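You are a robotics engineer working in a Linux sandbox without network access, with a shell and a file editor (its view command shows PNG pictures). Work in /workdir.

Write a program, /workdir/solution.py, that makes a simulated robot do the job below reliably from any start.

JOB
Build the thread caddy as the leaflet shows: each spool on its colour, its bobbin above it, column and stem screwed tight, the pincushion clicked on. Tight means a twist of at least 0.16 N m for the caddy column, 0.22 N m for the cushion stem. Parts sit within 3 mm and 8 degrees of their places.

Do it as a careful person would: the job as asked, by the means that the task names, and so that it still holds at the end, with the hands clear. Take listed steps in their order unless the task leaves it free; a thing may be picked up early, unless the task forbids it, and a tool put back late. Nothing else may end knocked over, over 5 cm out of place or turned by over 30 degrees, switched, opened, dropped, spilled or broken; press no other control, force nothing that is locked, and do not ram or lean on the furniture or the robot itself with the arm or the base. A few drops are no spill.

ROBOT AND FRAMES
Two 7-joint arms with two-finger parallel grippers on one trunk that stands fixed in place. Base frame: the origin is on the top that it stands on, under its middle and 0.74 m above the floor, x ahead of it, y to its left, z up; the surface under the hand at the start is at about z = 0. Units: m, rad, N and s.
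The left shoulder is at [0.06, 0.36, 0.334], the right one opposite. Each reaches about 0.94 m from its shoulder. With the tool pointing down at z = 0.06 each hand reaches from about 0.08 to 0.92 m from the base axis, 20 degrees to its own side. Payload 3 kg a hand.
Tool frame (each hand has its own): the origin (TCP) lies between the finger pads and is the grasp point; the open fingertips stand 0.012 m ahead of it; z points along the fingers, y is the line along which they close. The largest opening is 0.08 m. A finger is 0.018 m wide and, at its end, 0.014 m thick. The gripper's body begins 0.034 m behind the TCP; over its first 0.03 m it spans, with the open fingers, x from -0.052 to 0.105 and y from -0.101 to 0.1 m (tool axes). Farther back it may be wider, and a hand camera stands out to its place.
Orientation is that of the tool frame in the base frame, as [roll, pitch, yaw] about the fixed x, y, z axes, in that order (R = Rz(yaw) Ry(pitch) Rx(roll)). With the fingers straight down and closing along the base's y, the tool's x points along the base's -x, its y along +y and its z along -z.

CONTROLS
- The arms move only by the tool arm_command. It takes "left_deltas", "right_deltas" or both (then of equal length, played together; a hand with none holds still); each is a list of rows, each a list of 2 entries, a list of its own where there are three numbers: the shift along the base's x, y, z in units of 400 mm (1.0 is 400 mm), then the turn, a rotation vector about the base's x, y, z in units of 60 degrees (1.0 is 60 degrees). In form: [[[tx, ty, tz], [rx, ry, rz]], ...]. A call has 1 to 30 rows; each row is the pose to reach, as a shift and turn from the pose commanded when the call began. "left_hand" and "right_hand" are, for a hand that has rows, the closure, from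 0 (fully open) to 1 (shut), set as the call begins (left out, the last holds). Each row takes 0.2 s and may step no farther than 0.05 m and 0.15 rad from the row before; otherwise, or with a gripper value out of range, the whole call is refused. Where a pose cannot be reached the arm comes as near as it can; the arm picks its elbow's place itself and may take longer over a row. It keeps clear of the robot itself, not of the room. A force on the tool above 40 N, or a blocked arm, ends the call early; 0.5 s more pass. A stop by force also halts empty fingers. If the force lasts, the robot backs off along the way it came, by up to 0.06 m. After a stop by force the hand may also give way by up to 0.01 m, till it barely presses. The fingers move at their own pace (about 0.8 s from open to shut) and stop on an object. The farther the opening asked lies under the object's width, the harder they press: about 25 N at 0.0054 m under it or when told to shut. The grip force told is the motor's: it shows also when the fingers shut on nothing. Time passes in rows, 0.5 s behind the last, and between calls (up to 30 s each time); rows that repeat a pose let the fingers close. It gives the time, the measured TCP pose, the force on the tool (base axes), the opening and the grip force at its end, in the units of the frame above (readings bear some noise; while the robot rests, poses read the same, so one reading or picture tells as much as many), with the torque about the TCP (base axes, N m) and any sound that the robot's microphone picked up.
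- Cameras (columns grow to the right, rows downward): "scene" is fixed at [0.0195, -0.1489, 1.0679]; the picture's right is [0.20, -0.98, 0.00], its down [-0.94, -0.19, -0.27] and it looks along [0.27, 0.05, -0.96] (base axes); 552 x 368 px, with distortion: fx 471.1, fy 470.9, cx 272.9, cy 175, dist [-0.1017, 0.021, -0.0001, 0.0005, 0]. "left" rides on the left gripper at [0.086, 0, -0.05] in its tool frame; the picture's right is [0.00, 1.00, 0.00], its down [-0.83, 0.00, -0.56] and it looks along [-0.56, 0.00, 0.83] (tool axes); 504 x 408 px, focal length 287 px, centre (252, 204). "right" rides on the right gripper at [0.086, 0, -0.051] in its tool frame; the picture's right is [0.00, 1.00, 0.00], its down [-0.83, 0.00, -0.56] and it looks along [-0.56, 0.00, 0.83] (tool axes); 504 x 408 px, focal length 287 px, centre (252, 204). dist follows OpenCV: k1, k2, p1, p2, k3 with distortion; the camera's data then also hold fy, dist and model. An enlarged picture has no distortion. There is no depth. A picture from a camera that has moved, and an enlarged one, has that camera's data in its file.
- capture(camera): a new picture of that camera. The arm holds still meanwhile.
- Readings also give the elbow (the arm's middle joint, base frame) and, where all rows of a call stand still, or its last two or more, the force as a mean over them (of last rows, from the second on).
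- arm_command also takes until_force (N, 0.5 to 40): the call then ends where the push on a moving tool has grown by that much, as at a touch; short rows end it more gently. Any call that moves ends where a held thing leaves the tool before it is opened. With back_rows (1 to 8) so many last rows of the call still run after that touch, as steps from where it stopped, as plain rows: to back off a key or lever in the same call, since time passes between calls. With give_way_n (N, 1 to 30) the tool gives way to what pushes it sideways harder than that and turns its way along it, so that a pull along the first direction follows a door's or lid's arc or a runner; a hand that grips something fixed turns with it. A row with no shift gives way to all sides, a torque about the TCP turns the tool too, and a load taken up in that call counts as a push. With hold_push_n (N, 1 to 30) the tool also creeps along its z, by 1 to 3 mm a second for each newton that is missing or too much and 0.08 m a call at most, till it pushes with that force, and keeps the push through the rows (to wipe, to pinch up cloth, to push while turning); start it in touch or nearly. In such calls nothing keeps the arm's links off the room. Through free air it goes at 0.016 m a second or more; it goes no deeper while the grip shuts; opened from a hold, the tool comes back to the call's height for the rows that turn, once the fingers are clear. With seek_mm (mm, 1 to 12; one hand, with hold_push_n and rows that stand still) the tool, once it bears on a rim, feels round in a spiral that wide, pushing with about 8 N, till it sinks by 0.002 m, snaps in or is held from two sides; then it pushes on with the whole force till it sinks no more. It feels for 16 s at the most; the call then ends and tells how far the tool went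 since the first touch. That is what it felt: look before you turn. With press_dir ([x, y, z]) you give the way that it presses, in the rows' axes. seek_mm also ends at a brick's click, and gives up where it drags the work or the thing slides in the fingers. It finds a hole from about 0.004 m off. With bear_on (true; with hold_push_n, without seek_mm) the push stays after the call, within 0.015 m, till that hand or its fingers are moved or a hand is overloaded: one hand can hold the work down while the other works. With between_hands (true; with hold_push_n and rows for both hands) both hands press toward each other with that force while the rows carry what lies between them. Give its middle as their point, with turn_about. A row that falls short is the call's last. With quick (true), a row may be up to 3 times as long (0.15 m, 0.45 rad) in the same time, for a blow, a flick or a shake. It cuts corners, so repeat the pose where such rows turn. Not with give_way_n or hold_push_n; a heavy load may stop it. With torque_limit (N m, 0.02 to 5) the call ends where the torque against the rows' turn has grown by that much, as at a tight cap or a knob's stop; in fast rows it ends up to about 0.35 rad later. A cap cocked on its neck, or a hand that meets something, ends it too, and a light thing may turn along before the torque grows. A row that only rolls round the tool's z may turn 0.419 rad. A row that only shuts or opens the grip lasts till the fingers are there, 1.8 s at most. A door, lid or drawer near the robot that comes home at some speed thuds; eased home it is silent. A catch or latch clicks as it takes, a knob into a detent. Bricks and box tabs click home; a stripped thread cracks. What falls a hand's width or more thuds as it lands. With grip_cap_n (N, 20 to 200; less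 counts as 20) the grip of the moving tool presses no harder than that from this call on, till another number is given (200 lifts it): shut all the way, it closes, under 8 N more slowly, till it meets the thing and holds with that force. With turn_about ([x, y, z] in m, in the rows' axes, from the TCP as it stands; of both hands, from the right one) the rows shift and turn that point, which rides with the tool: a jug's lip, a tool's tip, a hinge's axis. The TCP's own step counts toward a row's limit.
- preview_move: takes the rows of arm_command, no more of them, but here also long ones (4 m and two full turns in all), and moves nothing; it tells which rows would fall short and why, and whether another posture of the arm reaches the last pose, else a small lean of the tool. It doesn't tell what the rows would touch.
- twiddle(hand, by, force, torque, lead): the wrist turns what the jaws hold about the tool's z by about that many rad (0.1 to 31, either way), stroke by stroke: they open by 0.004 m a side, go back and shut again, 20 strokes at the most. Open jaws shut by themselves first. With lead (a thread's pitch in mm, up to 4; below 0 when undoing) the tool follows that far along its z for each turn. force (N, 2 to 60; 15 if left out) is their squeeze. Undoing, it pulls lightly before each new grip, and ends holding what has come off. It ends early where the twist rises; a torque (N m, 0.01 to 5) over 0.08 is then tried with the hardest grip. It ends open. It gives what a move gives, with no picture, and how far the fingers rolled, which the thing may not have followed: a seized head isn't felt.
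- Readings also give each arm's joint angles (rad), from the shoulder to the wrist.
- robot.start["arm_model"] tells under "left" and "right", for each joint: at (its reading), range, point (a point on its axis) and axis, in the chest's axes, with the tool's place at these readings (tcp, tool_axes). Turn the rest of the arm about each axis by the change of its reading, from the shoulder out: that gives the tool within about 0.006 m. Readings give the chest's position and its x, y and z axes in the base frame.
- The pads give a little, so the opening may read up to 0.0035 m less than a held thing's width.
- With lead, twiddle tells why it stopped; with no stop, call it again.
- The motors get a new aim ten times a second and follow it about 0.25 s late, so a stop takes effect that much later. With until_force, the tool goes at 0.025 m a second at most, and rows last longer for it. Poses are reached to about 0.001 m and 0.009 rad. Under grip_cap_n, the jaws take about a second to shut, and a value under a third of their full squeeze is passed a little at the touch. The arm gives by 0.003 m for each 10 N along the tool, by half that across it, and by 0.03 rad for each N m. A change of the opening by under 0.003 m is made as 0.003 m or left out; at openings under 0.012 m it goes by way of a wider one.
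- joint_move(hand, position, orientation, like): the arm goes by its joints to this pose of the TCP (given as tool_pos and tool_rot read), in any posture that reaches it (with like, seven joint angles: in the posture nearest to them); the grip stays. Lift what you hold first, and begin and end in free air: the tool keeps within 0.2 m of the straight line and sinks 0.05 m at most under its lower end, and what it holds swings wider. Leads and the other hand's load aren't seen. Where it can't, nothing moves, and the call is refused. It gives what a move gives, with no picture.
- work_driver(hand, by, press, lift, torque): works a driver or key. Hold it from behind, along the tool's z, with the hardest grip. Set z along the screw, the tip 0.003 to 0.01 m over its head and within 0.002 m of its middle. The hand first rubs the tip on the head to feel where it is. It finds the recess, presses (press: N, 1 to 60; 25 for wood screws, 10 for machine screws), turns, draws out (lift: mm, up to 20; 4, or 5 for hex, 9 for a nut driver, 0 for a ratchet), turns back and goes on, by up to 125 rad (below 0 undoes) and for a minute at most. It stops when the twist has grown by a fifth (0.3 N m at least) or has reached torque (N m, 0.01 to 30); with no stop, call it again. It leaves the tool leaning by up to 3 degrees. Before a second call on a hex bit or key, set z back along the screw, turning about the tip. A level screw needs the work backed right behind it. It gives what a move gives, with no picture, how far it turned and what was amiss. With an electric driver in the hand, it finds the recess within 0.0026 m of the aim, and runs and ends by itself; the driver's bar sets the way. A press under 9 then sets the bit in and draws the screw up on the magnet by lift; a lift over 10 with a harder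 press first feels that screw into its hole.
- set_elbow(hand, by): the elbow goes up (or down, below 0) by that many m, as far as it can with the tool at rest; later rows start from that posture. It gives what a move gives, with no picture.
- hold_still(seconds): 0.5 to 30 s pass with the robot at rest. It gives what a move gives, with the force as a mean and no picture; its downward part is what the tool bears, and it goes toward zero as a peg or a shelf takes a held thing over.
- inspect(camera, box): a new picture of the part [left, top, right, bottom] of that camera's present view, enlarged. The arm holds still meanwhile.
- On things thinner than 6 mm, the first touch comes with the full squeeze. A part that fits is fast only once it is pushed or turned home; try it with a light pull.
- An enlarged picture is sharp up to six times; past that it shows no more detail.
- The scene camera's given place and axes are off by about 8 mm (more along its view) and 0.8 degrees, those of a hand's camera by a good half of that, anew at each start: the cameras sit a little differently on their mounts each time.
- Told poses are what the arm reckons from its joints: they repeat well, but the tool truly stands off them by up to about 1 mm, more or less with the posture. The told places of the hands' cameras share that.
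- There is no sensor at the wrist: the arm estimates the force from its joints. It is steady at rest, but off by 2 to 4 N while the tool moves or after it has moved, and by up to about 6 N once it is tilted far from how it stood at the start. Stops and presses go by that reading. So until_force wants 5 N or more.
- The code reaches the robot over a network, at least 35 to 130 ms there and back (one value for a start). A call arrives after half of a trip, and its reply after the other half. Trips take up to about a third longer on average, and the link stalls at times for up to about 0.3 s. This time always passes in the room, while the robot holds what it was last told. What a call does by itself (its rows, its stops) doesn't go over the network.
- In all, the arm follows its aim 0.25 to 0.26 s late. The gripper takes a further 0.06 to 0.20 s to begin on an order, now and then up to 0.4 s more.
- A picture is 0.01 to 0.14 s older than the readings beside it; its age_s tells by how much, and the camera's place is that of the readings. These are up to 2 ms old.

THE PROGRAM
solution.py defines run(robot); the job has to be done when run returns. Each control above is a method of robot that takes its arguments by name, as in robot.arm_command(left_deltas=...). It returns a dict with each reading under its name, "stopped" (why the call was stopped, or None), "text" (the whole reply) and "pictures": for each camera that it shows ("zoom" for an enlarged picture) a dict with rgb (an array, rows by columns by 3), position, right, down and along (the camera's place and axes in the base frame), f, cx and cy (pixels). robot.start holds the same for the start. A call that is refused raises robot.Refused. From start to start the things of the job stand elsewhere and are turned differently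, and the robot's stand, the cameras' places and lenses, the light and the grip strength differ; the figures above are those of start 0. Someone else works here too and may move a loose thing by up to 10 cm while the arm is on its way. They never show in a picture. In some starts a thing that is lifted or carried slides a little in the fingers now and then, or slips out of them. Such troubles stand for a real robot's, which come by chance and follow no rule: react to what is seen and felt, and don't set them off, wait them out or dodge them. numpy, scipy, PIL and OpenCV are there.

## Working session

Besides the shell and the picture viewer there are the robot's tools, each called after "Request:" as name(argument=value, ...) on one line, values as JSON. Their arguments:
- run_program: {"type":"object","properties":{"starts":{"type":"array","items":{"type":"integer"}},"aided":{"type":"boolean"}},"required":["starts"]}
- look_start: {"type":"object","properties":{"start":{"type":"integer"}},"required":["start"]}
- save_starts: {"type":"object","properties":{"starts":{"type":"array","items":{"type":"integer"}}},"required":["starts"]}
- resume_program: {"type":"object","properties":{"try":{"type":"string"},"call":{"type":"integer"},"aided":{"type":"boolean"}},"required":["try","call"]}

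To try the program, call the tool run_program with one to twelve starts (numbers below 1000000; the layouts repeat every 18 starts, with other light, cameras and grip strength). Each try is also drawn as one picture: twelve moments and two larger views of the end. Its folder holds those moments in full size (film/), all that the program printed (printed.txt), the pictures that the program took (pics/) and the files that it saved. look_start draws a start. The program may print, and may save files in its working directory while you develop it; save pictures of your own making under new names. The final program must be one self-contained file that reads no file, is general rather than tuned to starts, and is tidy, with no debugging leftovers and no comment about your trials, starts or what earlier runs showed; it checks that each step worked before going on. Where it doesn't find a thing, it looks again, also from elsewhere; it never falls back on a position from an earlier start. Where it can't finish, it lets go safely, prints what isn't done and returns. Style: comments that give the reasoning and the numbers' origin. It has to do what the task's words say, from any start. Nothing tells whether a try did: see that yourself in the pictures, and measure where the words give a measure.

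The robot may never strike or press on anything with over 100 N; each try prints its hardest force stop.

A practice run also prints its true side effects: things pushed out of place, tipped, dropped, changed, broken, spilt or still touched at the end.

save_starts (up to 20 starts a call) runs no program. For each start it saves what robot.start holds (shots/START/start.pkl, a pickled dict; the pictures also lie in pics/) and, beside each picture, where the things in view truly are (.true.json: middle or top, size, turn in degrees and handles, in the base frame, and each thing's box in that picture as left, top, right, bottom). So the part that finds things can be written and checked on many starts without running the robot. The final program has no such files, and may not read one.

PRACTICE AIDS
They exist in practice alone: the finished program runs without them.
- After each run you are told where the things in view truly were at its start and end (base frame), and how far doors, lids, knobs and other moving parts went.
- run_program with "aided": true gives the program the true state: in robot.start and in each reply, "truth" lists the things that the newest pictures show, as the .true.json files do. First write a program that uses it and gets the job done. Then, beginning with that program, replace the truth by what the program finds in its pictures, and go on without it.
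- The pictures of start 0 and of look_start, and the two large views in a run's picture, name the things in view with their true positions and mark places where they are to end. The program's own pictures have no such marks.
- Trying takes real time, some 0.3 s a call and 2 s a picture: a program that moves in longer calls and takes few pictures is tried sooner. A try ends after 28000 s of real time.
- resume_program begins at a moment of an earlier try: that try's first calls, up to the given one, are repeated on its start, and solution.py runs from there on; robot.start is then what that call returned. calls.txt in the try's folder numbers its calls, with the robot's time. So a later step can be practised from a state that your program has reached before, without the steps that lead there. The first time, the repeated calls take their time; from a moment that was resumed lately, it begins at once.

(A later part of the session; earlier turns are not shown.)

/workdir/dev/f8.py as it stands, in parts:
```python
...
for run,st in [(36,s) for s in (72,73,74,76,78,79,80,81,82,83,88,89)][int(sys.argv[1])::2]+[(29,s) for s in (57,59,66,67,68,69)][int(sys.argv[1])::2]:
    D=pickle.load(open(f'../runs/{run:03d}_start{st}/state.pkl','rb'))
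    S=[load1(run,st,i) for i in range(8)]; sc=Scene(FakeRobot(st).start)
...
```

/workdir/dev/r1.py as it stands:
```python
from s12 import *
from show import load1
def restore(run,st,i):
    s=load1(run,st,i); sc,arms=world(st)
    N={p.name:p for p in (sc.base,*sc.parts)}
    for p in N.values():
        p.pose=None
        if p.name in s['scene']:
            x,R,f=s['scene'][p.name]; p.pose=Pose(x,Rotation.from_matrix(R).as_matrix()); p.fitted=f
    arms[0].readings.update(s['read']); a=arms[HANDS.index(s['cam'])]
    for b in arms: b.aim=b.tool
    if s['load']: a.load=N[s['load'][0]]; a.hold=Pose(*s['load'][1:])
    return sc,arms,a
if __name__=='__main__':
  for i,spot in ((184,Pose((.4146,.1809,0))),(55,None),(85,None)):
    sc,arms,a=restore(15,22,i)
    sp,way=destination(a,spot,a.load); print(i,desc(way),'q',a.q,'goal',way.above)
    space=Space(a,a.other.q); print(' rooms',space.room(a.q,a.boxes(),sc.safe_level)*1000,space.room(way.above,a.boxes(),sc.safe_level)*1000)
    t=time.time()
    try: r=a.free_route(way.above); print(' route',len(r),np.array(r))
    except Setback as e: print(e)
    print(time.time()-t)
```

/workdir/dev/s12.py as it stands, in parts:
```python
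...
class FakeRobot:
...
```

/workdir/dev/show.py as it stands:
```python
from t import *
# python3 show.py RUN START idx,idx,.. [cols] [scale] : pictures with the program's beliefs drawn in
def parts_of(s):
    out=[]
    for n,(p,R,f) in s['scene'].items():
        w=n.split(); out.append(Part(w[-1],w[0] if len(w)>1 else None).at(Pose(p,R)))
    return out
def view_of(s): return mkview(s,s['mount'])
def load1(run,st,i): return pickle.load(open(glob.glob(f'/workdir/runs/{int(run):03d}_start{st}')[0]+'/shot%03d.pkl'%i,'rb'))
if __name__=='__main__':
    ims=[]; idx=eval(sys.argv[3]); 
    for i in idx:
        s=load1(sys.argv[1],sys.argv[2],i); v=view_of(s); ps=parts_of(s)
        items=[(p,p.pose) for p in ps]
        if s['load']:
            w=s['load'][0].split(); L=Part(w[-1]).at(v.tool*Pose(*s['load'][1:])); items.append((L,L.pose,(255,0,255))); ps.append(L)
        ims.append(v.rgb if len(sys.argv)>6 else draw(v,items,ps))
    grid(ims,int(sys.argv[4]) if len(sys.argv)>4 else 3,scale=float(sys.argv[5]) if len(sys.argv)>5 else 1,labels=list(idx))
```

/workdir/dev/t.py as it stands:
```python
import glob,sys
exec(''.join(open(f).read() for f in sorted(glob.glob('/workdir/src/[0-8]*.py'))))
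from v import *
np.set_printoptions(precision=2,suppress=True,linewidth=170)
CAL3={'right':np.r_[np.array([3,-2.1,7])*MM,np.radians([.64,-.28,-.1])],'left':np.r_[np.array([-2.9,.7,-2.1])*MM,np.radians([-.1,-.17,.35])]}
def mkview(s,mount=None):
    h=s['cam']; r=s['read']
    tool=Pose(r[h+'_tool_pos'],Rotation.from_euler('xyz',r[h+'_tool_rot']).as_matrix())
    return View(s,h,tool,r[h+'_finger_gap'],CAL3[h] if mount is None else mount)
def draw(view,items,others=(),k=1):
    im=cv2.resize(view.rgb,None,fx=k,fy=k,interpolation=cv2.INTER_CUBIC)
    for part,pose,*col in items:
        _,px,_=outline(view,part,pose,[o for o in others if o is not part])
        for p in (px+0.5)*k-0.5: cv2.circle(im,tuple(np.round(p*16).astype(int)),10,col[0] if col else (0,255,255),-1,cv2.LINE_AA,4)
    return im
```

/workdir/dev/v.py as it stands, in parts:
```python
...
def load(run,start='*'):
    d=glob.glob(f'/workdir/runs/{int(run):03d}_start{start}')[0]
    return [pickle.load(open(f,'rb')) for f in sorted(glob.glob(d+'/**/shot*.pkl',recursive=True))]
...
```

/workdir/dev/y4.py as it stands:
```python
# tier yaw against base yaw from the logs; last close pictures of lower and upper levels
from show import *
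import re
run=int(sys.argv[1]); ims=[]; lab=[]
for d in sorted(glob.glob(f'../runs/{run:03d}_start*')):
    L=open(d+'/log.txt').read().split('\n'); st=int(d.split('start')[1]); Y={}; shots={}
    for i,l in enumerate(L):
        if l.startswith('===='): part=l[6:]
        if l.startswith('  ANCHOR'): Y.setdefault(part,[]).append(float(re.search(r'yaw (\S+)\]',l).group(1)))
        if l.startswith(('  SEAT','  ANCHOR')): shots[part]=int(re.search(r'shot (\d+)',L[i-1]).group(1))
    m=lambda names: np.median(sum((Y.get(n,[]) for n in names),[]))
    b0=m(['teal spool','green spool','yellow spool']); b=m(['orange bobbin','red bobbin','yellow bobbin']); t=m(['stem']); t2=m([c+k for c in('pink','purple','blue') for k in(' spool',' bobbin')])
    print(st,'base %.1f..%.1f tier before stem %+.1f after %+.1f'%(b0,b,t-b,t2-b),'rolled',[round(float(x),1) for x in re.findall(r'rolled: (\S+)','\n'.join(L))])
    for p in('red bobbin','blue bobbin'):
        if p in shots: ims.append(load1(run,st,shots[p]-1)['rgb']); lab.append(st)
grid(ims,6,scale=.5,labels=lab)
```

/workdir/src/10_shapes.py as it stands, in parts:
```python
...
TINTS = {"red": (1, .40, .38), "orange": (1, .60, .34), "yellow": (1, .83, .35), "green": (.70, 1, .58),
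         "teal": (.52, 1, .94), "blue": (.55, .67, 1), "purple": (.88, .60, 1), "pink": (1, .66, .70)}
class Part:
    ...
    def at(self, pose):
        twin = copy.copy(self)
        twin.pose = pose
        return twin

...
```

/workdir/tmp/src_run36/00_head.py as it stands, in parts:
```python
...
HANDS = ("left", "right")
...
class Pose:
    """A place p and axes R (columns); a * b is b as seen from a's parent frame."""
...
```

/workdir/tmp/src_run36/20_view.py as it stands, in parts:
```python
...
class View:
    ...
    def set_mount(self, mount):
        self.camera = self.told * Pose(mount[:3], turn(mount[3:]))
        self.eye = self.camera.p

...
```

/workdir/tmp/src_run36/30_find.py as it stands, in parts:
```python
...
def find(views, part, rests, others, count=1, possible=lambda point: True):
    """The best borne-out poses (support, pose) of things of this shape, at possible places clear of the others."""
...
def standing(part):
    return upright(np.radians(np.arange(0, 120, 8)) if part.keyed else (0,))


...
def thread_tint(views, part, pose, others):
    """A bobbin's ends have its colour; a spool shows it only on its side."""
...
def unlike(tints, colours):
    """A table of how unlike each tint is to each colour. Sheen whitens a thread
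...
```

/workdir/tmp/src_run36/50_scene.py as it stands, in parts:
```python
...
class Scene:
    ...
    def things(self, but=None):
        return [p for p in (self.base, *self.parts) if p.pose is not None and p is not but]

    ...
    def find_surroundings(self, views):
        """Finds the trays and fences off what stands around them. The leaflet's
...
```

View /workdir/tmp/a.png

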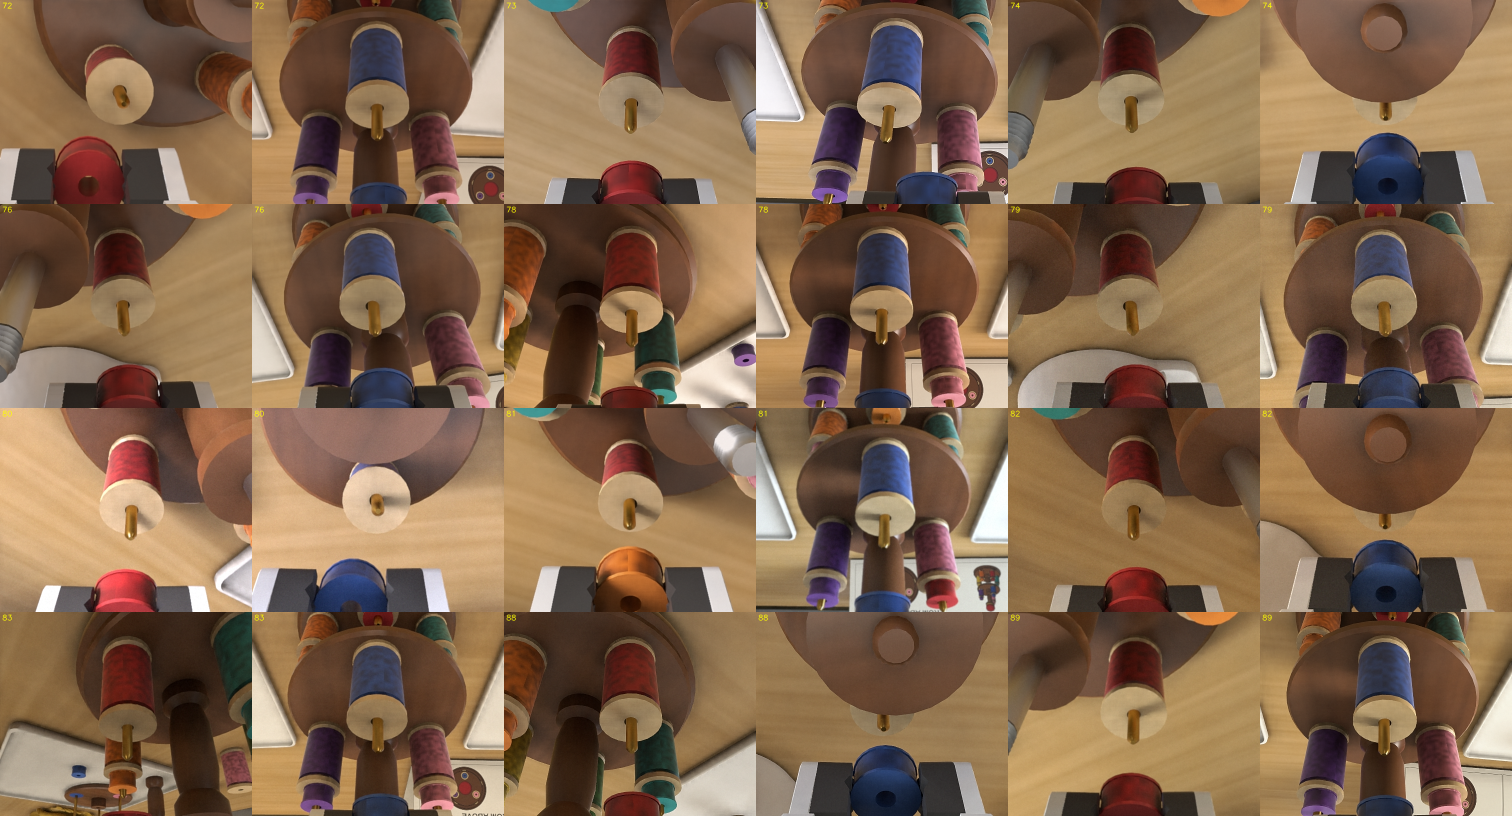

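```bash
cd /workdir; cat src/50_scene.py; cat src/30_find.py
```

```text
# ---------------------------------------------------------------- what stands on the table

TRAY_FLOOR = 0.004
LARGE_FIRST = ("tier", "stem", "column", "cushion", "spool", "bobbin")  # a large part's detail can pass for a small one
FOUND = 0.5  # support; a part that is there has 0.6 to 0.9, a chance likeness up to 0.4
# The robot's own fixed parts: its post with foot, cross bar and head, and the arms' pedestals.
POST = np.vstack([as_balls(Solid([(60, 0), (60, 70)]).skin(0.01)),
                  as_balls(np.linspace((-0.1, 0, 0.1), (0.06, 0, 0.1), 9), 0.04),
                  as_balls(np.linspace((-0.01, 0, 0.12), (-0.14, 0, 0.65), 19), 0.045),
                  as_balls(np.linspace((-0.2, 0, 0.75), (-0.05, 0, 0.85), 3), 0.13)])
PEDESTAL = np.vstack([as_balls(Solid([(78, 0), (78, 140), (62, 165), (62, 330)], at=(0.004, 0.006, 0)).skin(0.01)),
                      as_balls(np.array(list(itertools.product(np.linspace(-0.15, 0.01, 17), (-0.087, 0.087),
                                                               (0.008, 0.02)))), 0.008),
                      as_balls(np.linspace((-0.1, 0, 0.03), (-0.03, 0, 0.05), 5), 0.07)])
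# Room that the hands leave free, in a tray's axes: behind the left one for the leaflet
# (A3, leaning back at 60 degrees), beside the right one for the heap of cloth.
LEAFLET_ROOM = np.array([(0.15 + 0.5 * s + max(0, s - 0.3), y, 0.87 * min(s, 0.3))
                         for s in np.arange(0, 0.4, 0.012) for y in np.arange(-0.26, 0.35, 0.015)])
CLOTH_ROOM = Solid([(125, 0), (115, 30), (65, 115)], at=(0.105, -0.28, 0)).skin(0.012)
# In the axes of the base as it is laid out: the table's corners, the edge of the counter beyond it (20 mm
# higher), and the room of the machines on that. They are up to 0.35 m high and at its ends reach its edge.
TABLE = np.array([(-0.45, -0.68), (0.46, 0.58)])
COUNTER_EDGE = np.array([(x, y, 0.015) for x in (0.5, 0.52, 0.54) for y in np.arange(-0.8, 0.2, 0.02)])
MACHINE_ROOM = np.array([(x, y, z) for x in (0.62, 0.7, 0.85) for y in np.arange(-1.0, 0.7, 0.08)
                         for z in (0.05, 0.135, 0.22) if x > 0.65 or not -0.56 < y < 0.16])


class Scene:
    def __init__(self, start):
        self.base = Part("base")
        self.base.fitted = True
        column = Part("column", None, self.base, BASE_TOP * Z, 0.009)
        self.tier = Part("tier", None, column, COLUMN_TOP * Z, 0.034)
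        stem = Part("stem", None, self.tier, HUB_TOP * Z, 0.008)
        cushion = Part("cushion", None, stem, CUSHION_SEAT * Z, 0.0065)

        def threads(anchor, pegs):
            return [Part(kind, colour, anchor, pegs[colour] + z * Z, PEG_LENGTH - z)
                    for kind, z in (("spool", 0), ("bobbin", SPOOL_LENGTH)) for colour in reversed(pegs)]

        self.parts = [column, *threads(self.base, LOWER), self.tier, stem, *threads(self.tier, UPPER), cushion]
        self.trays, self.fixed = [], POST
        self.pedestals = np.vstack([PEDESTAL + np.r_[Chain(start, hand).shoulder[:2], 0, 0] for hand in HANDS])
        self.table = None  # the base's pose in the first survey, from which the table is reckoned

    def things(self, but=None):
        return [p for p in (self.base, *self.parts) if p.pose is not None and p is not but]

    def near(self, point, but=None):
        """The things that could cover this point from a camera."""
        return [p for p in self.things(but) if norm((p.pose.p - point)[:2]) < 0.15 + p.radius]

    def balls(self, but=None):
        return np.vstack([self.fixed, *(as_balls(p.pose(p.skin)) for p in self.things(but) + self.trays)])

    def floor(self, point):
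        inside = any(np.all(np.abs(t.pose.local(point)[:2]) < Rim.half) for t in self.trays)
        return TRAY_FLOOR if inside else 0.0

    def in_the_open(self, point):
        """Whether the point is on the table, with nothing fixed around or above it."""
        at, fixed = self.table.local(point)[:2], np.vstack([self.fixed, self.pedestals])
        covered = norm((fixed[:, :3] - point)[:, :2]) < fixed[:, 3] + 8 * MM
        return np.all(at > TABLE[0]) and np.all(at < TABLE[1]) and not covered.any()

    @property
    def top_disc(self):
        return self.tier if self.tier.fitted else self.base

    @property
    def safe_level(self):
        """Hands travel above every loose part, since someone may have moved one."""
        if not self.table:
            return 0.29  # the leaflet is the tallest thing
        return max((p.skin[:, 2].max() for p in self.parts if not p.fitted), default=0.05)

    def assembly(self, piece):
        """A piece of the caddy with all that is fitted on it, as one part."""
        whole = piece.at(piece.pose)
        whole.solids = [solid.moved(piece.pose.local(p.pose(solid.at)))
                        for p in self.things() if p.fitted and p.rests_on(piece) for solid in p.solids]
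        return whole

    def move_caddy(self, piece, pose):
        """Takes a new measure of one piece of the caddy. All of it shifts along; what rests on the piece turns too."""
        old = piece.pose
        turned = spin(Z, bearing(pose.R[:, 0]) - bearing(old.R[:, 0]))
        for part in self.things():
            if part.fitted:
                R = turned if part.rests_on(piece) else np.eye(3)
                part.pose = Pose(pose.p + R @ (part.pose.p - old.p), R @ part.pose.R)

    def find_caddy(self, views):
        """Finds the caddy by its top disc, in the one view that shows it best: until the cameras are
        calibrated, views don't agree. If spools hide the dots, it is taken to have turned the least."""
        disc = self.top_disc
        disc.pose = disc.pose or Pose(0 * Z)
        pegs, whole = UPPER if disc is self.tier else LOWER, self.assembly(disc)
        turns = np.arange(-1, 1, 0.08) * np.pi / len(pegs)
        rests = upright(bearing(disc.pose.R[:, 0]) + turns, disc.pose.p[2])
        found = [(score * view.shows(pose(disc.skin)).mean(), pose, view)
                 for view in views for score, pose in find([view], whole, rests[::2], [])]
        _, pose, view = max(found, key=lambda f: f[0], default=(0, disc.pose, views[0]))
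        pose = max((Pose(pose.p, rest.R) for rest in rests), key=lambda p: agreement(view, whole, p))
        score, pose = confirm([view], whole, pose, [])
        if score < FOUND:
            raise Setback(f"the {disc.name} is not to be seen")
        if not any(p.fitted and p.colour and p.anchor is disc for p in self.parts):
            pose = by_dots(views, pose, pegs)
        self.move_caddy(disc, Pose(at_height(pose.p, disc.pose.p[2]), pose.R))

    def check(self, views):
        """Measures the caddy and the loose parts again, and forgets the places of those that are gone."""
        disc = self.top_disc
        score, pose = confirm(views, self.assembly(disc), disc.pose, [p for p in self.things() if not p.fitted])
        if score > FOUND:
            self.move_caddy(disc, Pose(at_height(pose.p, disc.pose.p[2]), pose.R))
        else:
            self.find_caddy(views)
        for part in self.things():
            if not (part.fitted or part.on_pin):
                score, pose = confirm(views, part, part.pose, self.things(part))
                part.pose = Pose(at_height(pose.p, part.pose.p[2]), pose.R) if score > FOUND else None

    def find_parts(self, views):
        """Finds the parts as they are laid out, standing."""
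        for kind in LARGE_FIRST:
            wanted = [p for p in self.parts if p.kind == kind]
            found = find(views, wanted[0], standing(wanted[0]), self.things(), len(wanted), self.in_the_open)
            # The cushion's plain round outline needs more support: a few other things have one like it.
            least = 0.75 if kind == "cushion" else FOUND
            self.assign(views, wanted, [pose for score, pose in found if score > least])

    def hunches(self, views, wanted):
        """Poses, standing or fallen, in which these parts of one kind may be; the likeliest first."""
        part = wanted[0]
        found = [f for rests in (standing(part), fallen(part)) if rests
                 for f in find(views, part, rests, self.things(), len(wanted) + 3, self.in_the_open)]
        return [resting(part, pose, self.floor(pose(part.middle)))
                for score, pose in sorted(found, key=lambda f: -f[0]) if score > 0.2]

    def assign(self, views, wanted, poses):
        """Tells which of these parts of one kind is in which pose, by their colours."""
        pairs = zip(poses, wanted)
        if poses and wanted[0].colour:
            twins = [wanted[0].at(pose) for pose in poses]
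            tints = [thread_tint(views, t, t.pose, [o for o in self.things() + twins if o is not t]) for t in twins]
            chosen = linear_sum_assignment(unlike(tints, [p.colour for p in wanted]))
            pairs = [(poses[i], wanted[j]) for i, j in zip(*chosen)]
        for pose, part in pairs:
            pose = resting(part, pose, self.floor(min(pose(part.skin), key=lambda point: point[2])))
            part.pose = by_dots(views, pose, UPPER) if part.keyed else pose

    def find_surroundings(self, views):
        """Finds the trays and fences off what stands around them. The leaflet's
        print can pass for a tray, but only the trays flank the base."""
        self.table = self.base.pose
        self.fixed = np.vstack([POST, as_balls(self.table(COUNTER_EDGE), 0.015),
                                as_balls(self.table(MACHINE_ROOM), 0.15)])
        tray, yaw = Part("tray"), bearing(self.base.pose.R[:, 0])
        found = find(views, tray, upright(yaw + np.radians(np.arange(-25, 26, 2.5)), 0), [self.base], 4)
        for side, room in ((1, LEAFLET_ROOM), (-1, CLOTH_ROOM)):
            for score, pose in found:
                ahead, beside, _ = self.base.pose.local(pose.p)
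                if score > 0.6 and abs(ahead) < 0.2 and 0.15 < side * beside < 0.45:
                    self.trays.append(tray.at(Pose(at_height(pose.p, 0), pose.R)))
                    self.fixed = np.vstack([self.fixed, as_balls(pose(room), 3 * MM)])
                    break


# ---------------------------------------------------------------- finding things

def search(view, part, rests):
    """Hints (score, pose) where the part may rest in one of these attitudes, the best
    first. The picture is laid flat on the level of the part's top outline, where that
    outline has the same shape everywhere, and is correlated with it."""
    level = rests[0](part.middle if rests[0].lies else part.face * Z)[2]
    height = view.eye[2] - level
    size = max(0.5 * MM, 0.9 * height / view.f, part.radius / 45)
    corners = view.on_level(CORNERS[:4, 1:] * view.size, level)[:, :2]
    low = np.maximum(corners.min(0), view.eye[:2] - 1.4 * height)
    shape = ((np.minimum(corners.max(0), view.eye[:2] + 1.4 * height) - low) / size).astype(int)
    if shape.min() < 8:
        return []
    lens = np.array([[view.f, 0, view.centre[0]], [0, view.f, view.centre[1]], [0, 0, 1]])
    warp = lens @ view.camera.R.T @ np.c_[size * X, size * Y, np.r_[low, level] - view.eye]
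    smooth = cv2.GaussianBlur(view.log, (0, 0), max(0.1, 0.5 * size * view.f / height - 0.4))
    flat = cv2.warpPerspective(smooth, warp, tuple(shape), flags=cv2.INTER_LINEAR | cv2.WARP_INVERSE_MAP,
                               borderValue=(np.nan,) * 3)
    field, scores = np.nan_to_num(edge_field(flat)), []
    for rest in rests:
        points, tangents = part.edges(rest, 10 * Z, size / 2)
        on_level = np.abs(rest(points)[:, 2] - level) < 3.5 * MM
        points, tangents = rest(points[on_level])[:, :2], unit((tangents[on_level] @ rest.R.T)[:, :2])
        n = int(np.abs(points).max() / size) + 2
        cell = np.round(points / size).astype(int) + n
        stencil = np.zeros((2 * n + 1, 2 * n + 1, 2), np.float32)
        np.add.at(stencil, (cell[:, 1], cell[:, 0]), -doubled(tangents) / len(points))
        scores.append(cv2.matchTemplate(np.pad(field, ((n, n), (n, n), (0, 0))), stencil, cv2.TM_CCORR))
    best, which = np.max(scores, 0), np.argmax(scores, 0)
    apart = np.ones((int(part.radius / size) | 1,) * 2)
    peaks = np.argwhere((best == cv2.dilate(best, apart)) & (best > 0.2))
    if rests[0].lies:
        # Rims and the wood's grain have straight sides too, but no body between them that is unlike both neighbours.
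        across = np.array([np.cross(Z, rest.axis)[:2] for rest in rests])
        beside = 1.9 * part.radius / size * across[which[tuple(peaks.T)]]
        body, *sides = sample(cv2.blur(np.nan_to_num(flat), (5, 5)), [peaks[:, ::-1] + k * beside for k in (0, -1, 1)])
        peaks = peaks[norm(sides - body).min(0) > 0.35]
    peaks = peaks[np.argsort(-best[tuple(peaks.T)])[:60]]
    return [(best[i, j], rests[which[i, j]].shifted(np.r_[low + size * np.array([j, i]), 0])) for i, j in peaks]


def support(views, part, pose, others):
    """The agreement of the better half of the views that show enough of the part."""
    scores = np.array([agreement(v, part, pose, others) for v in views])
    scores = np.sort(scores[scores != 0])[::-1]
    return scores[:len(scores) // 2 + 1].mean() if len(scores) else 0.0


def confirm(views, part, pose, others):
    """Refines a rough pose in all the views that show it; gives its support and the pose."""
    showing = [v for v in views if v.shows(pose(part.middle)[None])[0]]
    near = [o for o in others if norm(o.pose.p - pose.p) < 0.2]
    pose = fit(showing, part, pose, [4 * MM, 4 * MM, 2 * MM, 0, 0, 0.15], near, window=3 * MM)
    return support(showing, part, pose, near), pose


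def find(views, part, rests, others, count=1, possible=lambda point: True):
    """The best borne-out poses (support, pose) of things of this shape, at possible places clear of the others."""
    def hints(view):
        for score, pose in search(view, part, rests):
            middle = pose(part.middle)
            if possible(middle) and not any(o.covers(middle) for o in others):
                if not pose.lies or view.shows(middle[None], others)[0]:
                    yield score, pose

    clusters, likeliest = [], [hint for view in views for hint in itertools.islice(hints(view), 2 * count + 4)]
    for score, pose in sorted(likeliest, key=lambda hint: -hint[0]):
        near = [c for c in clusters if norm(c[1](part.middle) - pose(part.middle)) < part.radius / 2]
        if near:
            near[0][0] += score
        else:
            clusters.append([score, pose])
    found = []
    for _, pose in sorted(clusters, key=lambda c: -c[0])[:count + 5]:
        found.append(confirm(views, part, pose, others))
    found.sort(key=lambda f: -f[0])
    middles = [pose(part.middle) for _, pose in found]
    return [f for i, f in enumerate(found) if all(norm(middles[i] - m) > part.radius for m in middles[:i])][:count]


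def upright(yaws=(0,), z=0.002):
    return [Pose(z * Z, spin(Z, yaw)) for yaw in yaws]


def standing(part):
    return upright(np.radians(np.arange(0, 120, 8)) if part.keyed else (0,))


def fallen(part):
    """The ways in which it can lie on its side. It rests on its two widest
    rings, so the stem's cap lifts its axis by 8 degrees."""
    if part.kind in ("tier", "cushion"):
        return []
    slope, yaws = (0.14 if part.kind == "stem" else 0.0), np.radians(np.arange(0, 180 if part.colour else 360, 10))
    poses = [Pose(0 * Z, spin(Z, yaw) @ spin(Y, np.pi / 2 - slope)) for yaw in yaws]
    return [resting(part, pose.shifted(-pose(part.middle)), 0.002) for pose in poses]


def resting(part, pose, level):
    return pose.shifted((level - pose(part.skin)[:, 2].min()) * Z)


def tint(views, points, normals, others=()):
    """The median colour at points of a surface, from the views that face them
    well enough, scaled so that brightness drops out."""
    rgb = [np.zeros((0, 3))]
    for view in views:
        facing = points[dot(unit(view.eye - points), normals) > 0.3]
        rgb.append(view.colours(facing[view.shows(facing, others)]))
    rgb = np.vstack(rgb)
    return np.median(rgb / (rgb.max(1, keepdims=True) + 1), 0) if len(rgb) else np.full(3, np.nan)


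def thread_tint(views, part, pose, others):
    """A bobbin's ends have its colour; a spool shows it only on its side."""
    if part.kind == "bobbin":
        points = np.vstack([circle(6.7 * MM, h) for h in (0, part.length)])
        normals = np.repeat([-Z, Z], len(points) // 2, 0)
    else:
        points = np.vstack([circle(14 * MM, h * MM) for h in (16, 22, 28, 34)])
        normals = unit(points * [1, 1, 0])
    return tint(views, pose(points), normals @ pose.R.T, others)


def unlike(tints, colours):
    """A table of how unlike each tint is to each colour. Sheen whitens a thread
    by its angle to the camera, so the hue counts for more than the saturation."""
    def code(rgb):
        chroma = np.asarray(rgb) @ np.array([[1, 0], [-0.5, 0.866], [-0.5, -0.866]])
        return np.c_[unit(chroma), norm(chroma)]
    return np.nan_to_num(norm(code(tints)[:, None] - code([TINTS[c] for c in colours])) ** 2, nan=1.0)


def by_dots(views, pose, pegs):
    """A base or tier fits its outline at several turns; the dots' colours tell the right one."""
    tints = [tint(views, pose(at + circle(8 * MM, 0)), Z) for at in pegs.values()]
    misfit = [np.trace(unlike(np.roll(tints, -k, 0), pegs)) for k in range(len(pegs))]
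    return pose * Pose(0 * Z, spin(Z, 2 * np.pi * np.argmin(misfit) / len(pegs)))


def calibrate(views, base):
    """The error of a hand camera's mount, from its pictures of the base: the shift
    and turn for which they all show the base in one place. Also gives that place."""
    sightings = []
    for view in views:
        for score, pose in search(view, base, [Pose(0 * Z, base.pose.R)])[:1]:
            if score > 0.45 and norm(pose.p - base.pose.p) < 0.04:
                pose = fit([view], base, pose, [0.01, 0.01, 0.01, 0.02, 0.02, 0.05], window=3 * MM)
                if agreement(view, base, pose) > 0.55:
                    sightings.append((view, match(view, base, pose, 0.5 * MM)))

    def errors(x):
        # A view is good to a thousandth of its distance; the task gives the mounts' errors as 5 mm and 0.5 degrees.
        pose = base.pose.nudged(np.r_[x[6:9], 0, 0, x[9]])
        for view, _ in sightings:
            view.set_mount(x[:6])
        seen = [misses(view, pose, m) * np.sqrt(6 / len(m[0])) / (0.001 * norm(view.told.p - base.pose.p))
                for view, m in sightings]
        return np.concatenate([*seen, x[:3] / (5 * MM), x[3:6] / 0.009, [pose.p[2] / (0.5 * MM)]])

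    x = least_squares(errors, np.zeros(10), x_scale=1e-3).x
    for view in views:
        view.set_mount(x[:6])
    return x[:6], base.pose.nudged(np.r_[x[6:9], 0, 0, x[9]])
```

```bash
cd /workdir; grep -n "^     .*\(orange\|red\|pink\) bobbin\|RECOVER\|RECOGNISE\|SETBACK\|==== .*bobbin\|MISSING\|LOCATE.*\(orange\|red\|pink\) bobbin" runs/036_start81/log.txt | cut -c1-200
```

```text
63:     orange bobbin [353.1 187.8 4.0 | ax 0.0 0.0 | yaw 0.0]
64:     red bobbin [263.8 -222.4 4.0 | ax 0.0 0.0 | yaw -1.2]
70:     pink bobbin [246.1 245.0 4.0 | ax 0.0 0.0 | yaw -2.3]
74:  MISSING []
353:====  teal bobbin
399:====  green bobbin
444:====  yellow bobbin
453:  SETBACK in advance : the left arm would fall short (last agreement 0.82)
460:  SETBACK in advance : the left arm would fall short (last agreement 0.81)
467:  SETBACK in advance : the left arm would fall short (last agreement 0.81)
503:  SETBACK in advance : the left arm would fall short (last agreement 0.84)
510:  SETBACK in advance : the left arm would fall short (last agreement 0.82)
555:====  orange bobbin
564:  SETBACK in locate : the orange bobbin is not where it was (last agreement 0.01)
565:  RECOVER
602:  RECOGNISE bobbin [235.53 297.47   9.85] lean 0 -> (array([236.02, 297.02,  10.42]), 'lean 0 brg 0', '0.68') last 0.68 0.8s
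604:     orange bobbin [236.0 297.0 4.0 | ax 0.0 0.0 | yaw -0.5]
605:     red bobbin [263.4 -222.4 4.0 | ax 0.0 0.0 | yaw -1.2]
611:     pink bobbin [246.2 244.9 4.0 | ax 0.0 0.0 | yaw -2.2]
615:  MISSING []
620:  LOCATE 0.71 orange bobbin [236.2 297.0 4.2 | ax 0.0 0.0 | yaw -0.5]
624:  LOCATE 0.70 orange bobbin [236.0 297.1 4.1 | ax 0.0 0.0 | yaw -0.5]
679:====  red bobbin
689:  LOCATE 0.92 red bobbin [263.6 -222.4 4.5 | ax -0.0 0.0 | yaw -1.2]
693:  LOCATE 0.88 red bobbin [264.0 -222.1 4.7 | ax -0.0 0.0 | yaw -1.2]
960:====  pink bobbin
967:  LOCATE 0.91 pink bobbin [246.3 244.5 3.8 | ax 0.0 -0.0 | yaw -2.2]
971:  LOCATE 0.86 pink bobbin [246.1 244.8 3.8 | ax 0.0 -0.0 | yaw -2.2]
1005:====  purple bobbin
1053:====  blue bobbin
```

```bash
cd /workdir/dev; sed -n 50,75p ../runs/036_start81/log.txt | cut -c1-100; OMP_NUM_THREADS=1 timeout 200 python3 show.py 36 81 "[0,1,2,3]" 2 1.5
```

```text
  c48 t93 l joint  -> [332.1  56.4 189.5] gap 80.0 F[-0.6  0.2 -0.1] g0  
  shot 15 f 537
MOUNTS [array([-2.13, -0.33, 11.21,  2.03, -5.69,  1.51]), array([ 0.62, -4.2 ,  8.97, -1.09, -1.88,
     base [308.9 15.0 0.4 | ax 0.0 0.0 | yaw 5.5]
     column [413.6 366.8 4.0 | ax 0.0 0.0 | yaw 0.9]
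     teal spool [395.4 -154.8 4.0 | ax 0.0 0.0 | yaw 1.6]
     green spool [350.9 201.9 4.0 | ax 0.0 0.0 | yaw -0.2]
     yellow spool [336.3 357.6 4.0 | ax 0.0 0.0 | yaw -0.8]
     orange spool [425.4 212.6 4.0 | ax 0.0 0.0 | yaw -0.4]
     red spool [316.6 -167.4 4.0 | ax 0.0 0.0 | yaw 0.1]
     teal bobbin [236.1 351.8 4.0 | ax 0.0 0.0 | yaw 1.4]
     green bobbin [263.6 -162.7 4.0 | ax 0.0 0.0 | yaw -1.9]
     yellow bobbin [178.3 -350.1 0.0 | ax 0.0 0.0 | yaw 0.2]
     orange bobbin [353.1 187.8 4.0 | ax 0.0 0.0 | yaw 0.0]
     red bobbin [263.8 -222.4 4.0 | ax 0.0 0.0 | yaw -1.2]
     tier [436.8 -273.7 4.0 | ax 0.0 0.0 | yaw 6.3]
     stem [460.6 -151.1 4.0 | ax 0.0 0.0 | yaw 2.6]
     pink spool [294.3 257.7 4.0 | ax 0.0 0.0 | yaw 0.5]
     purple spool [287.3 324.5 4.0 | ax 0.0 0.0 | yaw 0.6]
     blue spool [342.9 279.3 4.0 | ax 0.0 0.0 | yaw -0.2]
     pink bobbin [246.1 245.0 4.0 | ax 0.0 0.0 | yaw -2.3]
     purple bobbin [251.4 190.1 4.0 | ax 0.0 0.0 | yaw 0.2]
     blue bobbin [279.1 -275.4 4.0 | ax 0.0 0.0 | yaw 2.3]
     cushion [419.7 296.9 4.0 | ax 0.0 0.0 | yaw 0.0]
  MISSING []
  PLAN column ('column', 'l 0.53 hd   10 p -0.25 d0', 'l 0.53 hd  -45 p -0.25 d0', 'None') 0.8s
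```

View /workdir/tmp/a.png

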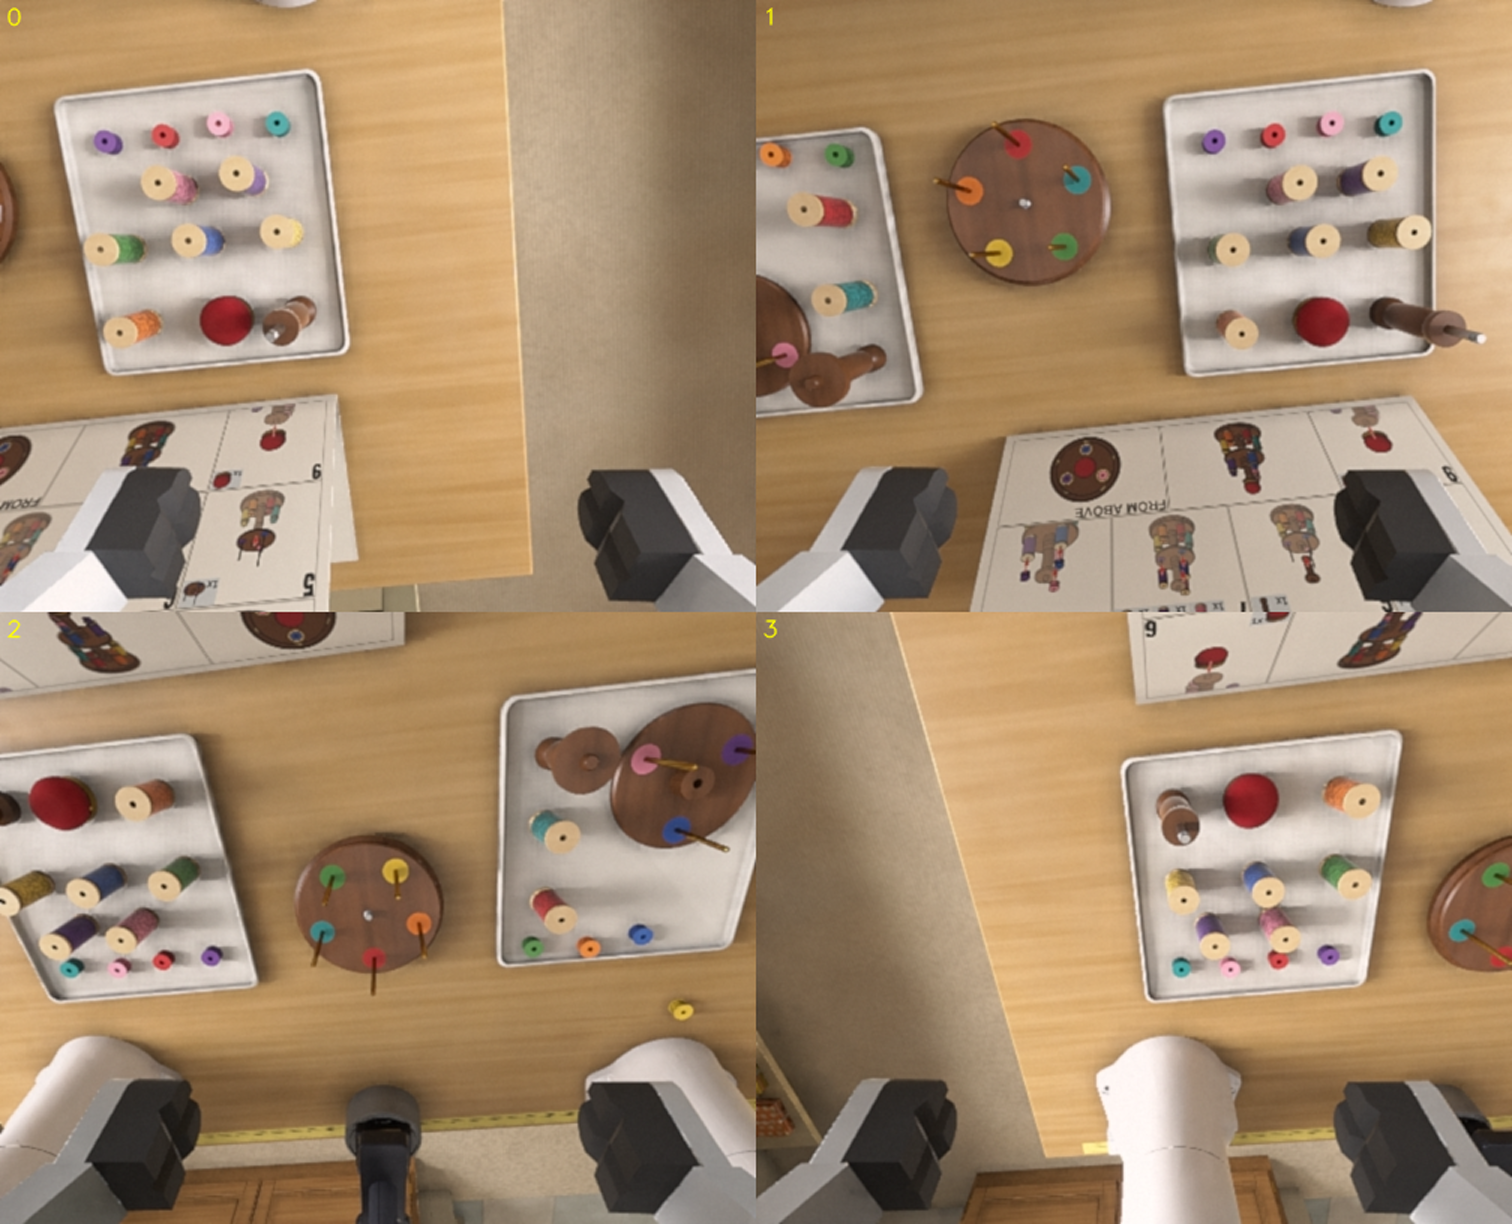

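```bash
cd /workdir/dev; cat > c1.py <<'E'
# supports and tints of all candidates in the recorded surveys
from r1 import *
RUNS=[(int(d.split('/')[-1][:3]),int(d.split('start')[1])) for r in ('017','021','024','025','027','029','036') for d in sorted(glob.glob(f'../runs/{r}_start*'))]
def setup(run,st):
    D=pickle.load(open(f'../runs/{run:03d}_start{st}/state.pkl','rb'))
    S=[load1(run,st,i) for i in range(8)]; sc=Scene(FakeRobot(st).start)
    V=[mkview(s,np.zeros(6)) for s in S]
    for v in V: v.set_mount(D['mounts'][HANDS.index(v.hand)])
    sc.base.pose=Pose(*D['parts']['base'][:2]); sc.find_surroundings(V); return sc,V,D
if __name__=='__main__':
  out={}
  for run,st in RUNS[int(sys.argv[1])::2]:
    try: sc,V,D=setup(run,st)
    except Exception as e: print(run,st,repr(e)); continue
    for p in sc.parts:
        if not p.colour: p.pose=Pose(*D['parts'][p.name][:2])
    for kind in('spool','bobbin'):
        wanted=[p for p in sc.parts if p.kind==kind]
        found=find(V,wanted[0],standing(wanted[0]),sc.things(),11,sc.in_the_open)
        tw=[wanted[0].at(p) for s,p in found]
        tints=[thread_tint(V,t,t.pose,[o for o in sc.things()+tw[:8] if o is not t]) for t in tw]
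        U=unlike(tints,list(TINTS)); out[run,st,kind]=[(s,p.p,t) for (s,p),t in zip(found,tints)]
        print(run,st,kind,' '.join('%s:%.2f/%.2f'%(list(TINTS)[u.argmin()][:2],s,np.sqrt(u.min())) for (s,p),u in zip(found,U)),flush=True)
        for p in wanted: p.pose=Pose(*D['parts'][p.name][:2])
  pickle.dump(out,open(f'../tmp/tints{sys.argv[1]}.pkl','wb'))
E
(OMP_NUM_THREADS=1 timeout 570 python3 c1.py 0 > ../tmp/c0.txt & OMP_NUM_THREADS=1 timeout 570 python3 c1.py 1 > ../tmp/c1.txt; wait); cat ../tmp/c[01].txt | grep -v spool | awk '{printf "%s %s ", $1,$2; for(i=9;i<=NF;i++) printf "%s ",$i; print ""}'; cat ../tmp/c[01].txt | grep spool | awk '{printf "%s %s %s %s | ", $1,$2,$11,$12}'
```

```text
17 18 bl:0.73/0.05 ye:0.72/0.04 pi:0.68/0.15 gr:0.30/0.26 ye:0.21/0.13 pi:0.06/0.14 
17 22 re:0.75/0.06 ye:0.72/0.06 pi:0.67/0.08 or:0.41/0.47 or:0.22/0.48 ye:0.18/0.48 
21 22 
24 13 or:0.77/0.10 pu:0.77/0.08 pi:0.59/0.07 ye:0.07/0.48 ye:-0.08/0.23 
24 9 pu:0.79/0.04 gr:0.76/0.05 pi:0.73/0.06 te:0.24/0.28 or:0.23/0.47 or:0.23/0.48 
25 18 re:0.75/0.05 bl:0.73/0.05 pi:0.67/0.14 ye:0.32/0.49 or:0.27/0.45 ye:0.23/0.13 
25 22 te:0.73/0.07 ye:0.72/0.06 pi:0.66/0.08 or:0.39/0.46 pi:0.22/0.25 ye:0.19/0.48 
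25 31 te:0.80/0.09 or:0.78/0.10 pi:0.65/0.13 ye:0.29/0.51 ye:0.28/0.51 gr:0.24/0.13 
27 38 gr:0.79/0.05 pu:0.79/0.07 pi:0.71/0.03 gr:0.27/0.52 ye:0.25/0.46 ye:0.24/0.06 
27 42 bl:0.78/0.07 or:0.76/0.06 pi:0.68/0.01 gr:0.22/0.35 or:0.18/0.43 ye:0.07/0.51 
27 45 gr:0.72/0.05 pu:0.70/0.05 or:0.56/0.22 pi:0.51/0.09 ye:0.34/0.44 or:0.30/0.45 
27 53 ye:0.79/0.10 pu:0.78/0.04 pi:0.68/0.10 or:0.36/0.46 or:0.34/0.52 ye:0.32/0.47 
29 57 gr:0.75/0.08 ye:0.74/0.09 pi:0.70/0.07 pi:0.34/0.22 bl:0.23/0.26 pi:0.22/0.10 
29 59 gr:0.77/0.20 or:0.76/0.17 pi:0.69/0.22 ye:0.29/0.13 ye:0.26/0.07 ye:0.16/0.06 
29 63 pu:0.79/0.03 gr:0.74/0.05 pi:0.64/0.18 or:0.37/0.31 or:0.29/0.44 or:0.23/0.48 
29 66 ye:0.76/0.12 pu:0.76/0.07 pi:0.70/0.14 or:0.31/0.48 pi:0.28/0.14 or:0.28/0.49 
29 68 ye:0.75/0.07 gr:0.73/0.05 pi:0.71/0.08 ye:0.12/0.48 ye:0.10/0.49 ye:0.04/0.47 
29 70 pi:0.75/0.32 gr:0.73/0.25 ye:0.63/0.11 or:0.26/0.56 ye:0.19/0.56 ye:0.15/0.55 
36 73 gr:0.74/0.35 or:0.71/0.17 pi:0.70/0.52 pi:0.43/0.40 bl:0.29/0.38 pu:0.22/0.34 
36 76 re:0.71/0.08 ye:0.67/0.09 pi:0.66/0.21 pu:0.39/0.47 ye:0.15/0.50 or:0.15/0.51 
36 79 ye:0.73/0.09 re:0.65/0.08 pi:0.64/0.14 gr:0.37/0.32 pi:0.33/0.38 pi:0.27/0.65 
36 81 pu:0.76/0.06 gr:0.75/0.23 ye:0.67/0.45 pi:0.60/0.17 or:0.46/0.45 or:0.38/0.48 
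36 83 pi:0.75/0.11 gr:0.74/0.10 te:0.72/0.23 ye:0.19/0.45 ye:0.18/0.40 ye:0.15/0.43 
36 89 te:0.80/0.03 pu:0.79/0.04 pi:0.67/0.07 ye:0.55/0.44 or:0.45/0.45 ye:0.39/0.49 
17 20 or:0.79/0.02 pu:0.77/0.14 pi:0.68/0.23 or:0.31/0.46 pi:0.28/0.26 pi:0.26/0.44 
17 5 gr:0.77/0.09 or:0.77/0.16 pi:0.71/0.15 ye:0.29/0.08 or:0.23/0.52 ye:0.22/0.16 
24 12 pu:0.76/0.11 pi:0.66/0.22 ye:0.65/0.14 or:0.25/0.44 ye:0.19/0.48 or:0.14/0.22 
24 15 pi:0.71/0.09 or:0.65/0.17 ye:0.63/0.13 or:0.16/0.37 or:0.12/0.38 or:0.04/0.38 
25 15 ye:0.72/0.11 pi:0.69/0.10 or:0.68/0.17 or:0.35/0.36 or:0.26/0.39 or:0.13/0.39 
25 20 pu:0.76/0.15 re:0.76/0.06 pi:0.66/0.23 pi:0.30/0.46 pi:0.28/0.41 pi:0.25/0.50 
25 27 ye:0.79/0.02 gr:0.77/0.04 pi:0.67/0.06 or:0.23/0.49 or:0.12/0.49 or:0.07/0.49 
27 36 bl:0.77/0.08 gr:0.77/0.09 pi:0.71/0.19 ye:0.29/0.48 ye:0.28/0.52 gr:0.26/0.10 
27 40 re:0.67/0.07 te:0.67/0.18 pu:0.61/0.59 pi:0.38/0.43 pi:0.33/0.49 pi:0.32/0.31 
27 43 or:0.73/0.14 ye:0.72/0.07 pi:0.65/0.06 pi:0.19/0.49 ye:0.17/0.48 ye:0.13/0.17 
27 46 te:0.76/0.08 or:0.75/0.05 pi:0.66/0.15 or:0.29/0.45 or:0.21/0.47 or:0.13/0.45 
29 55 or:0.75/0.12 pi:0.71/0.15 pi:0.71/0.23 ye:0.16/0.54 or:0.00/0.50 or:-0.08/0.47 
29 58 re:0.73/0.05 ye:0.72/0.07 pi:0.61/0.55 pi:0.43/0.42 ye:0.35/0.53 or:0.29/0.49 
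29 62 bl:0.75/0.05 gr:0.75/0.19 pi:0.64/0.37 or:0.46/0.47 or:0.38/0.53 pi:0.31/0.40 
29 65 ye:0.73/0.07 gr:0.71/0.07 pi:0.67/0.03 ye:0.27/0.49 ye:0.24/0.49 ye:0.18/0.48 
29 67 pu:0.78/0.28 or:0.75/0.13 pi:0.60/0.22 te:0.18/0.44 
29 69 gr:0.74/0.11 or:0.73/0.22 pi:0.71/0.25 or:0.45/0.47 or:0.32/0.51 or:0.20/0.51 
36 72 bl:0.76/0.08 or:0.74/0.08 pi:0.66/0.13 ye:0.32/0.50 or:0.27/0.45 ye:0.27/0.14 
36 74 or:0.79/0.09 pu:0.79/0.17 pi:0.66/0.28 ye:0.31/0.58 te:0.24/0.29 ye:0.23/0.54 
36 78 pu:0.76/0.18 or:0.73/0.02 pi:0.65/0.07 or:0.29/0.40 or:0.29/0.42 or:0.26/0.42 
36 80 te:0.76/0.13 bl:0.76/0.03 pi:0.55/0.45 pi:0.28/0.38 pi:0.26/0.29 or:0.23/0.50 
36 82 or:0.77/0.03 ye:0.77/0.04 pi:0.68/0.10 pi:0.29/0.20 or:0.17/0.44 or:0.16/0.44 
36 88 pi:0.79/0.06 gr:0.78/0.07 ye:0.77/0.05 ye:0.28/0.49 or:0.28/0.50 or:0.17/0.31 
17 18 pi:0.66/0.07 or:0.16/0.48 | 17 22 pi:0.66/0.11 or:0.28/0.49 | 24 13 bl:0.62/0.19 ye:0.42/0.50 | 24 9 pi:0.73/0.07 or:0.25/0.46 | 25 18 pi:0.65/0.07 or:0.17/0.46 | 25 22 pi:0.65/0.12 or:0.23/0.48 | 25 31 pi:0.71/0.05 ye:0.29/0.52 | 27 38 pi:0.72/0.15 ye:0.17/0.49 | 27 42 pi:0.72/0.14 or:0.28/0.49 | 27 45 pi:0.63/0.13 ye:0.36/0.47 | 27 53 pi:0.69/0.03 or:0.34/0.50 | 29 57 pi:0.71/0.10 or:0.22/0.45 | 29 59 pi:0.70/0.02 or:0.17/0.53 | 29 63 pi:0.69/0.08 or:0.38/0.47 | 29 66 re:0.73/0.13 or:0.25/0.50 | 29 68 pi:0.71/0.15 ye:0.30/0.47 | 29 70 pi:0.69/0.01 ye:0.38/0.55 | 36 73 te:0.64/0.24 pi:0.27/0.33 | 36 76 pi:0.67/0.05 or:0.20/0.49 | 36 79 pi:0.67/0.07 or:0.36/0.35 | 36 81 pi:0.64/0.05 or:0.34/0.47 | 36 83 pi:0.71/0.18 or:0.15/0.43 | 36 89 pi:0.69/0.09 ye:0.35/0.47 | 17 20 re:0.69/0.14 or:0.28/0.49 | 17 5 pi:0.71/0.04 or:0.18/0.50 | 24 12 ye:0.62/0.12 ye:0.24/0.44 | 24 15 re:0.70/0.10 or:0.24/0.38 | 25 15 re:0.70/0.10 or:0.23/0.37 | 25 20 pi:0.68/0.07 or:0.28/0.48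 | 25 27 pi:0.74/0.09 or:0.22/0.49 | 27 36 pi:0.67/0.06 ye:0.21/0.48 | 27 40 pi:0.61/0.03 pi:0.28/0.42 | 27 43 pi:0.67/0.12 ye:0.18/0.48 | 27 46 ye:0.69/0.15 or:0.42/0.41 | 29 55 or:0.70/0.11 ye:0.19/0.68 | 29 58 pi:0.66/0.04 ye:0.45/0.49 | 29 62 pu:0.71/0.12 or:0.30/0.53 | 29 65 ye:0.68/0.11 ye:0.32/0.48 | 29 67 pi:0.71/0.02 ye:0.45/0.67 | 29 69 bl:0.72/0.17 or:0.23/0.49 | 36 72 pi:0.63/0.06 or:0.19/0.50 | 36 74 pi:0.70/0.06 or:0.26/0.51 | 36 78 pi:0.69/0.46 or:0.31/0.43 | 36 80 pi:0.66/0.06 pi:0.30/0.51 | 36 82 pi:0.70/0.40 or:0.21/0.42 | 36 88 pi:0.69/0.10 ye:0.21/0.49 | 
```

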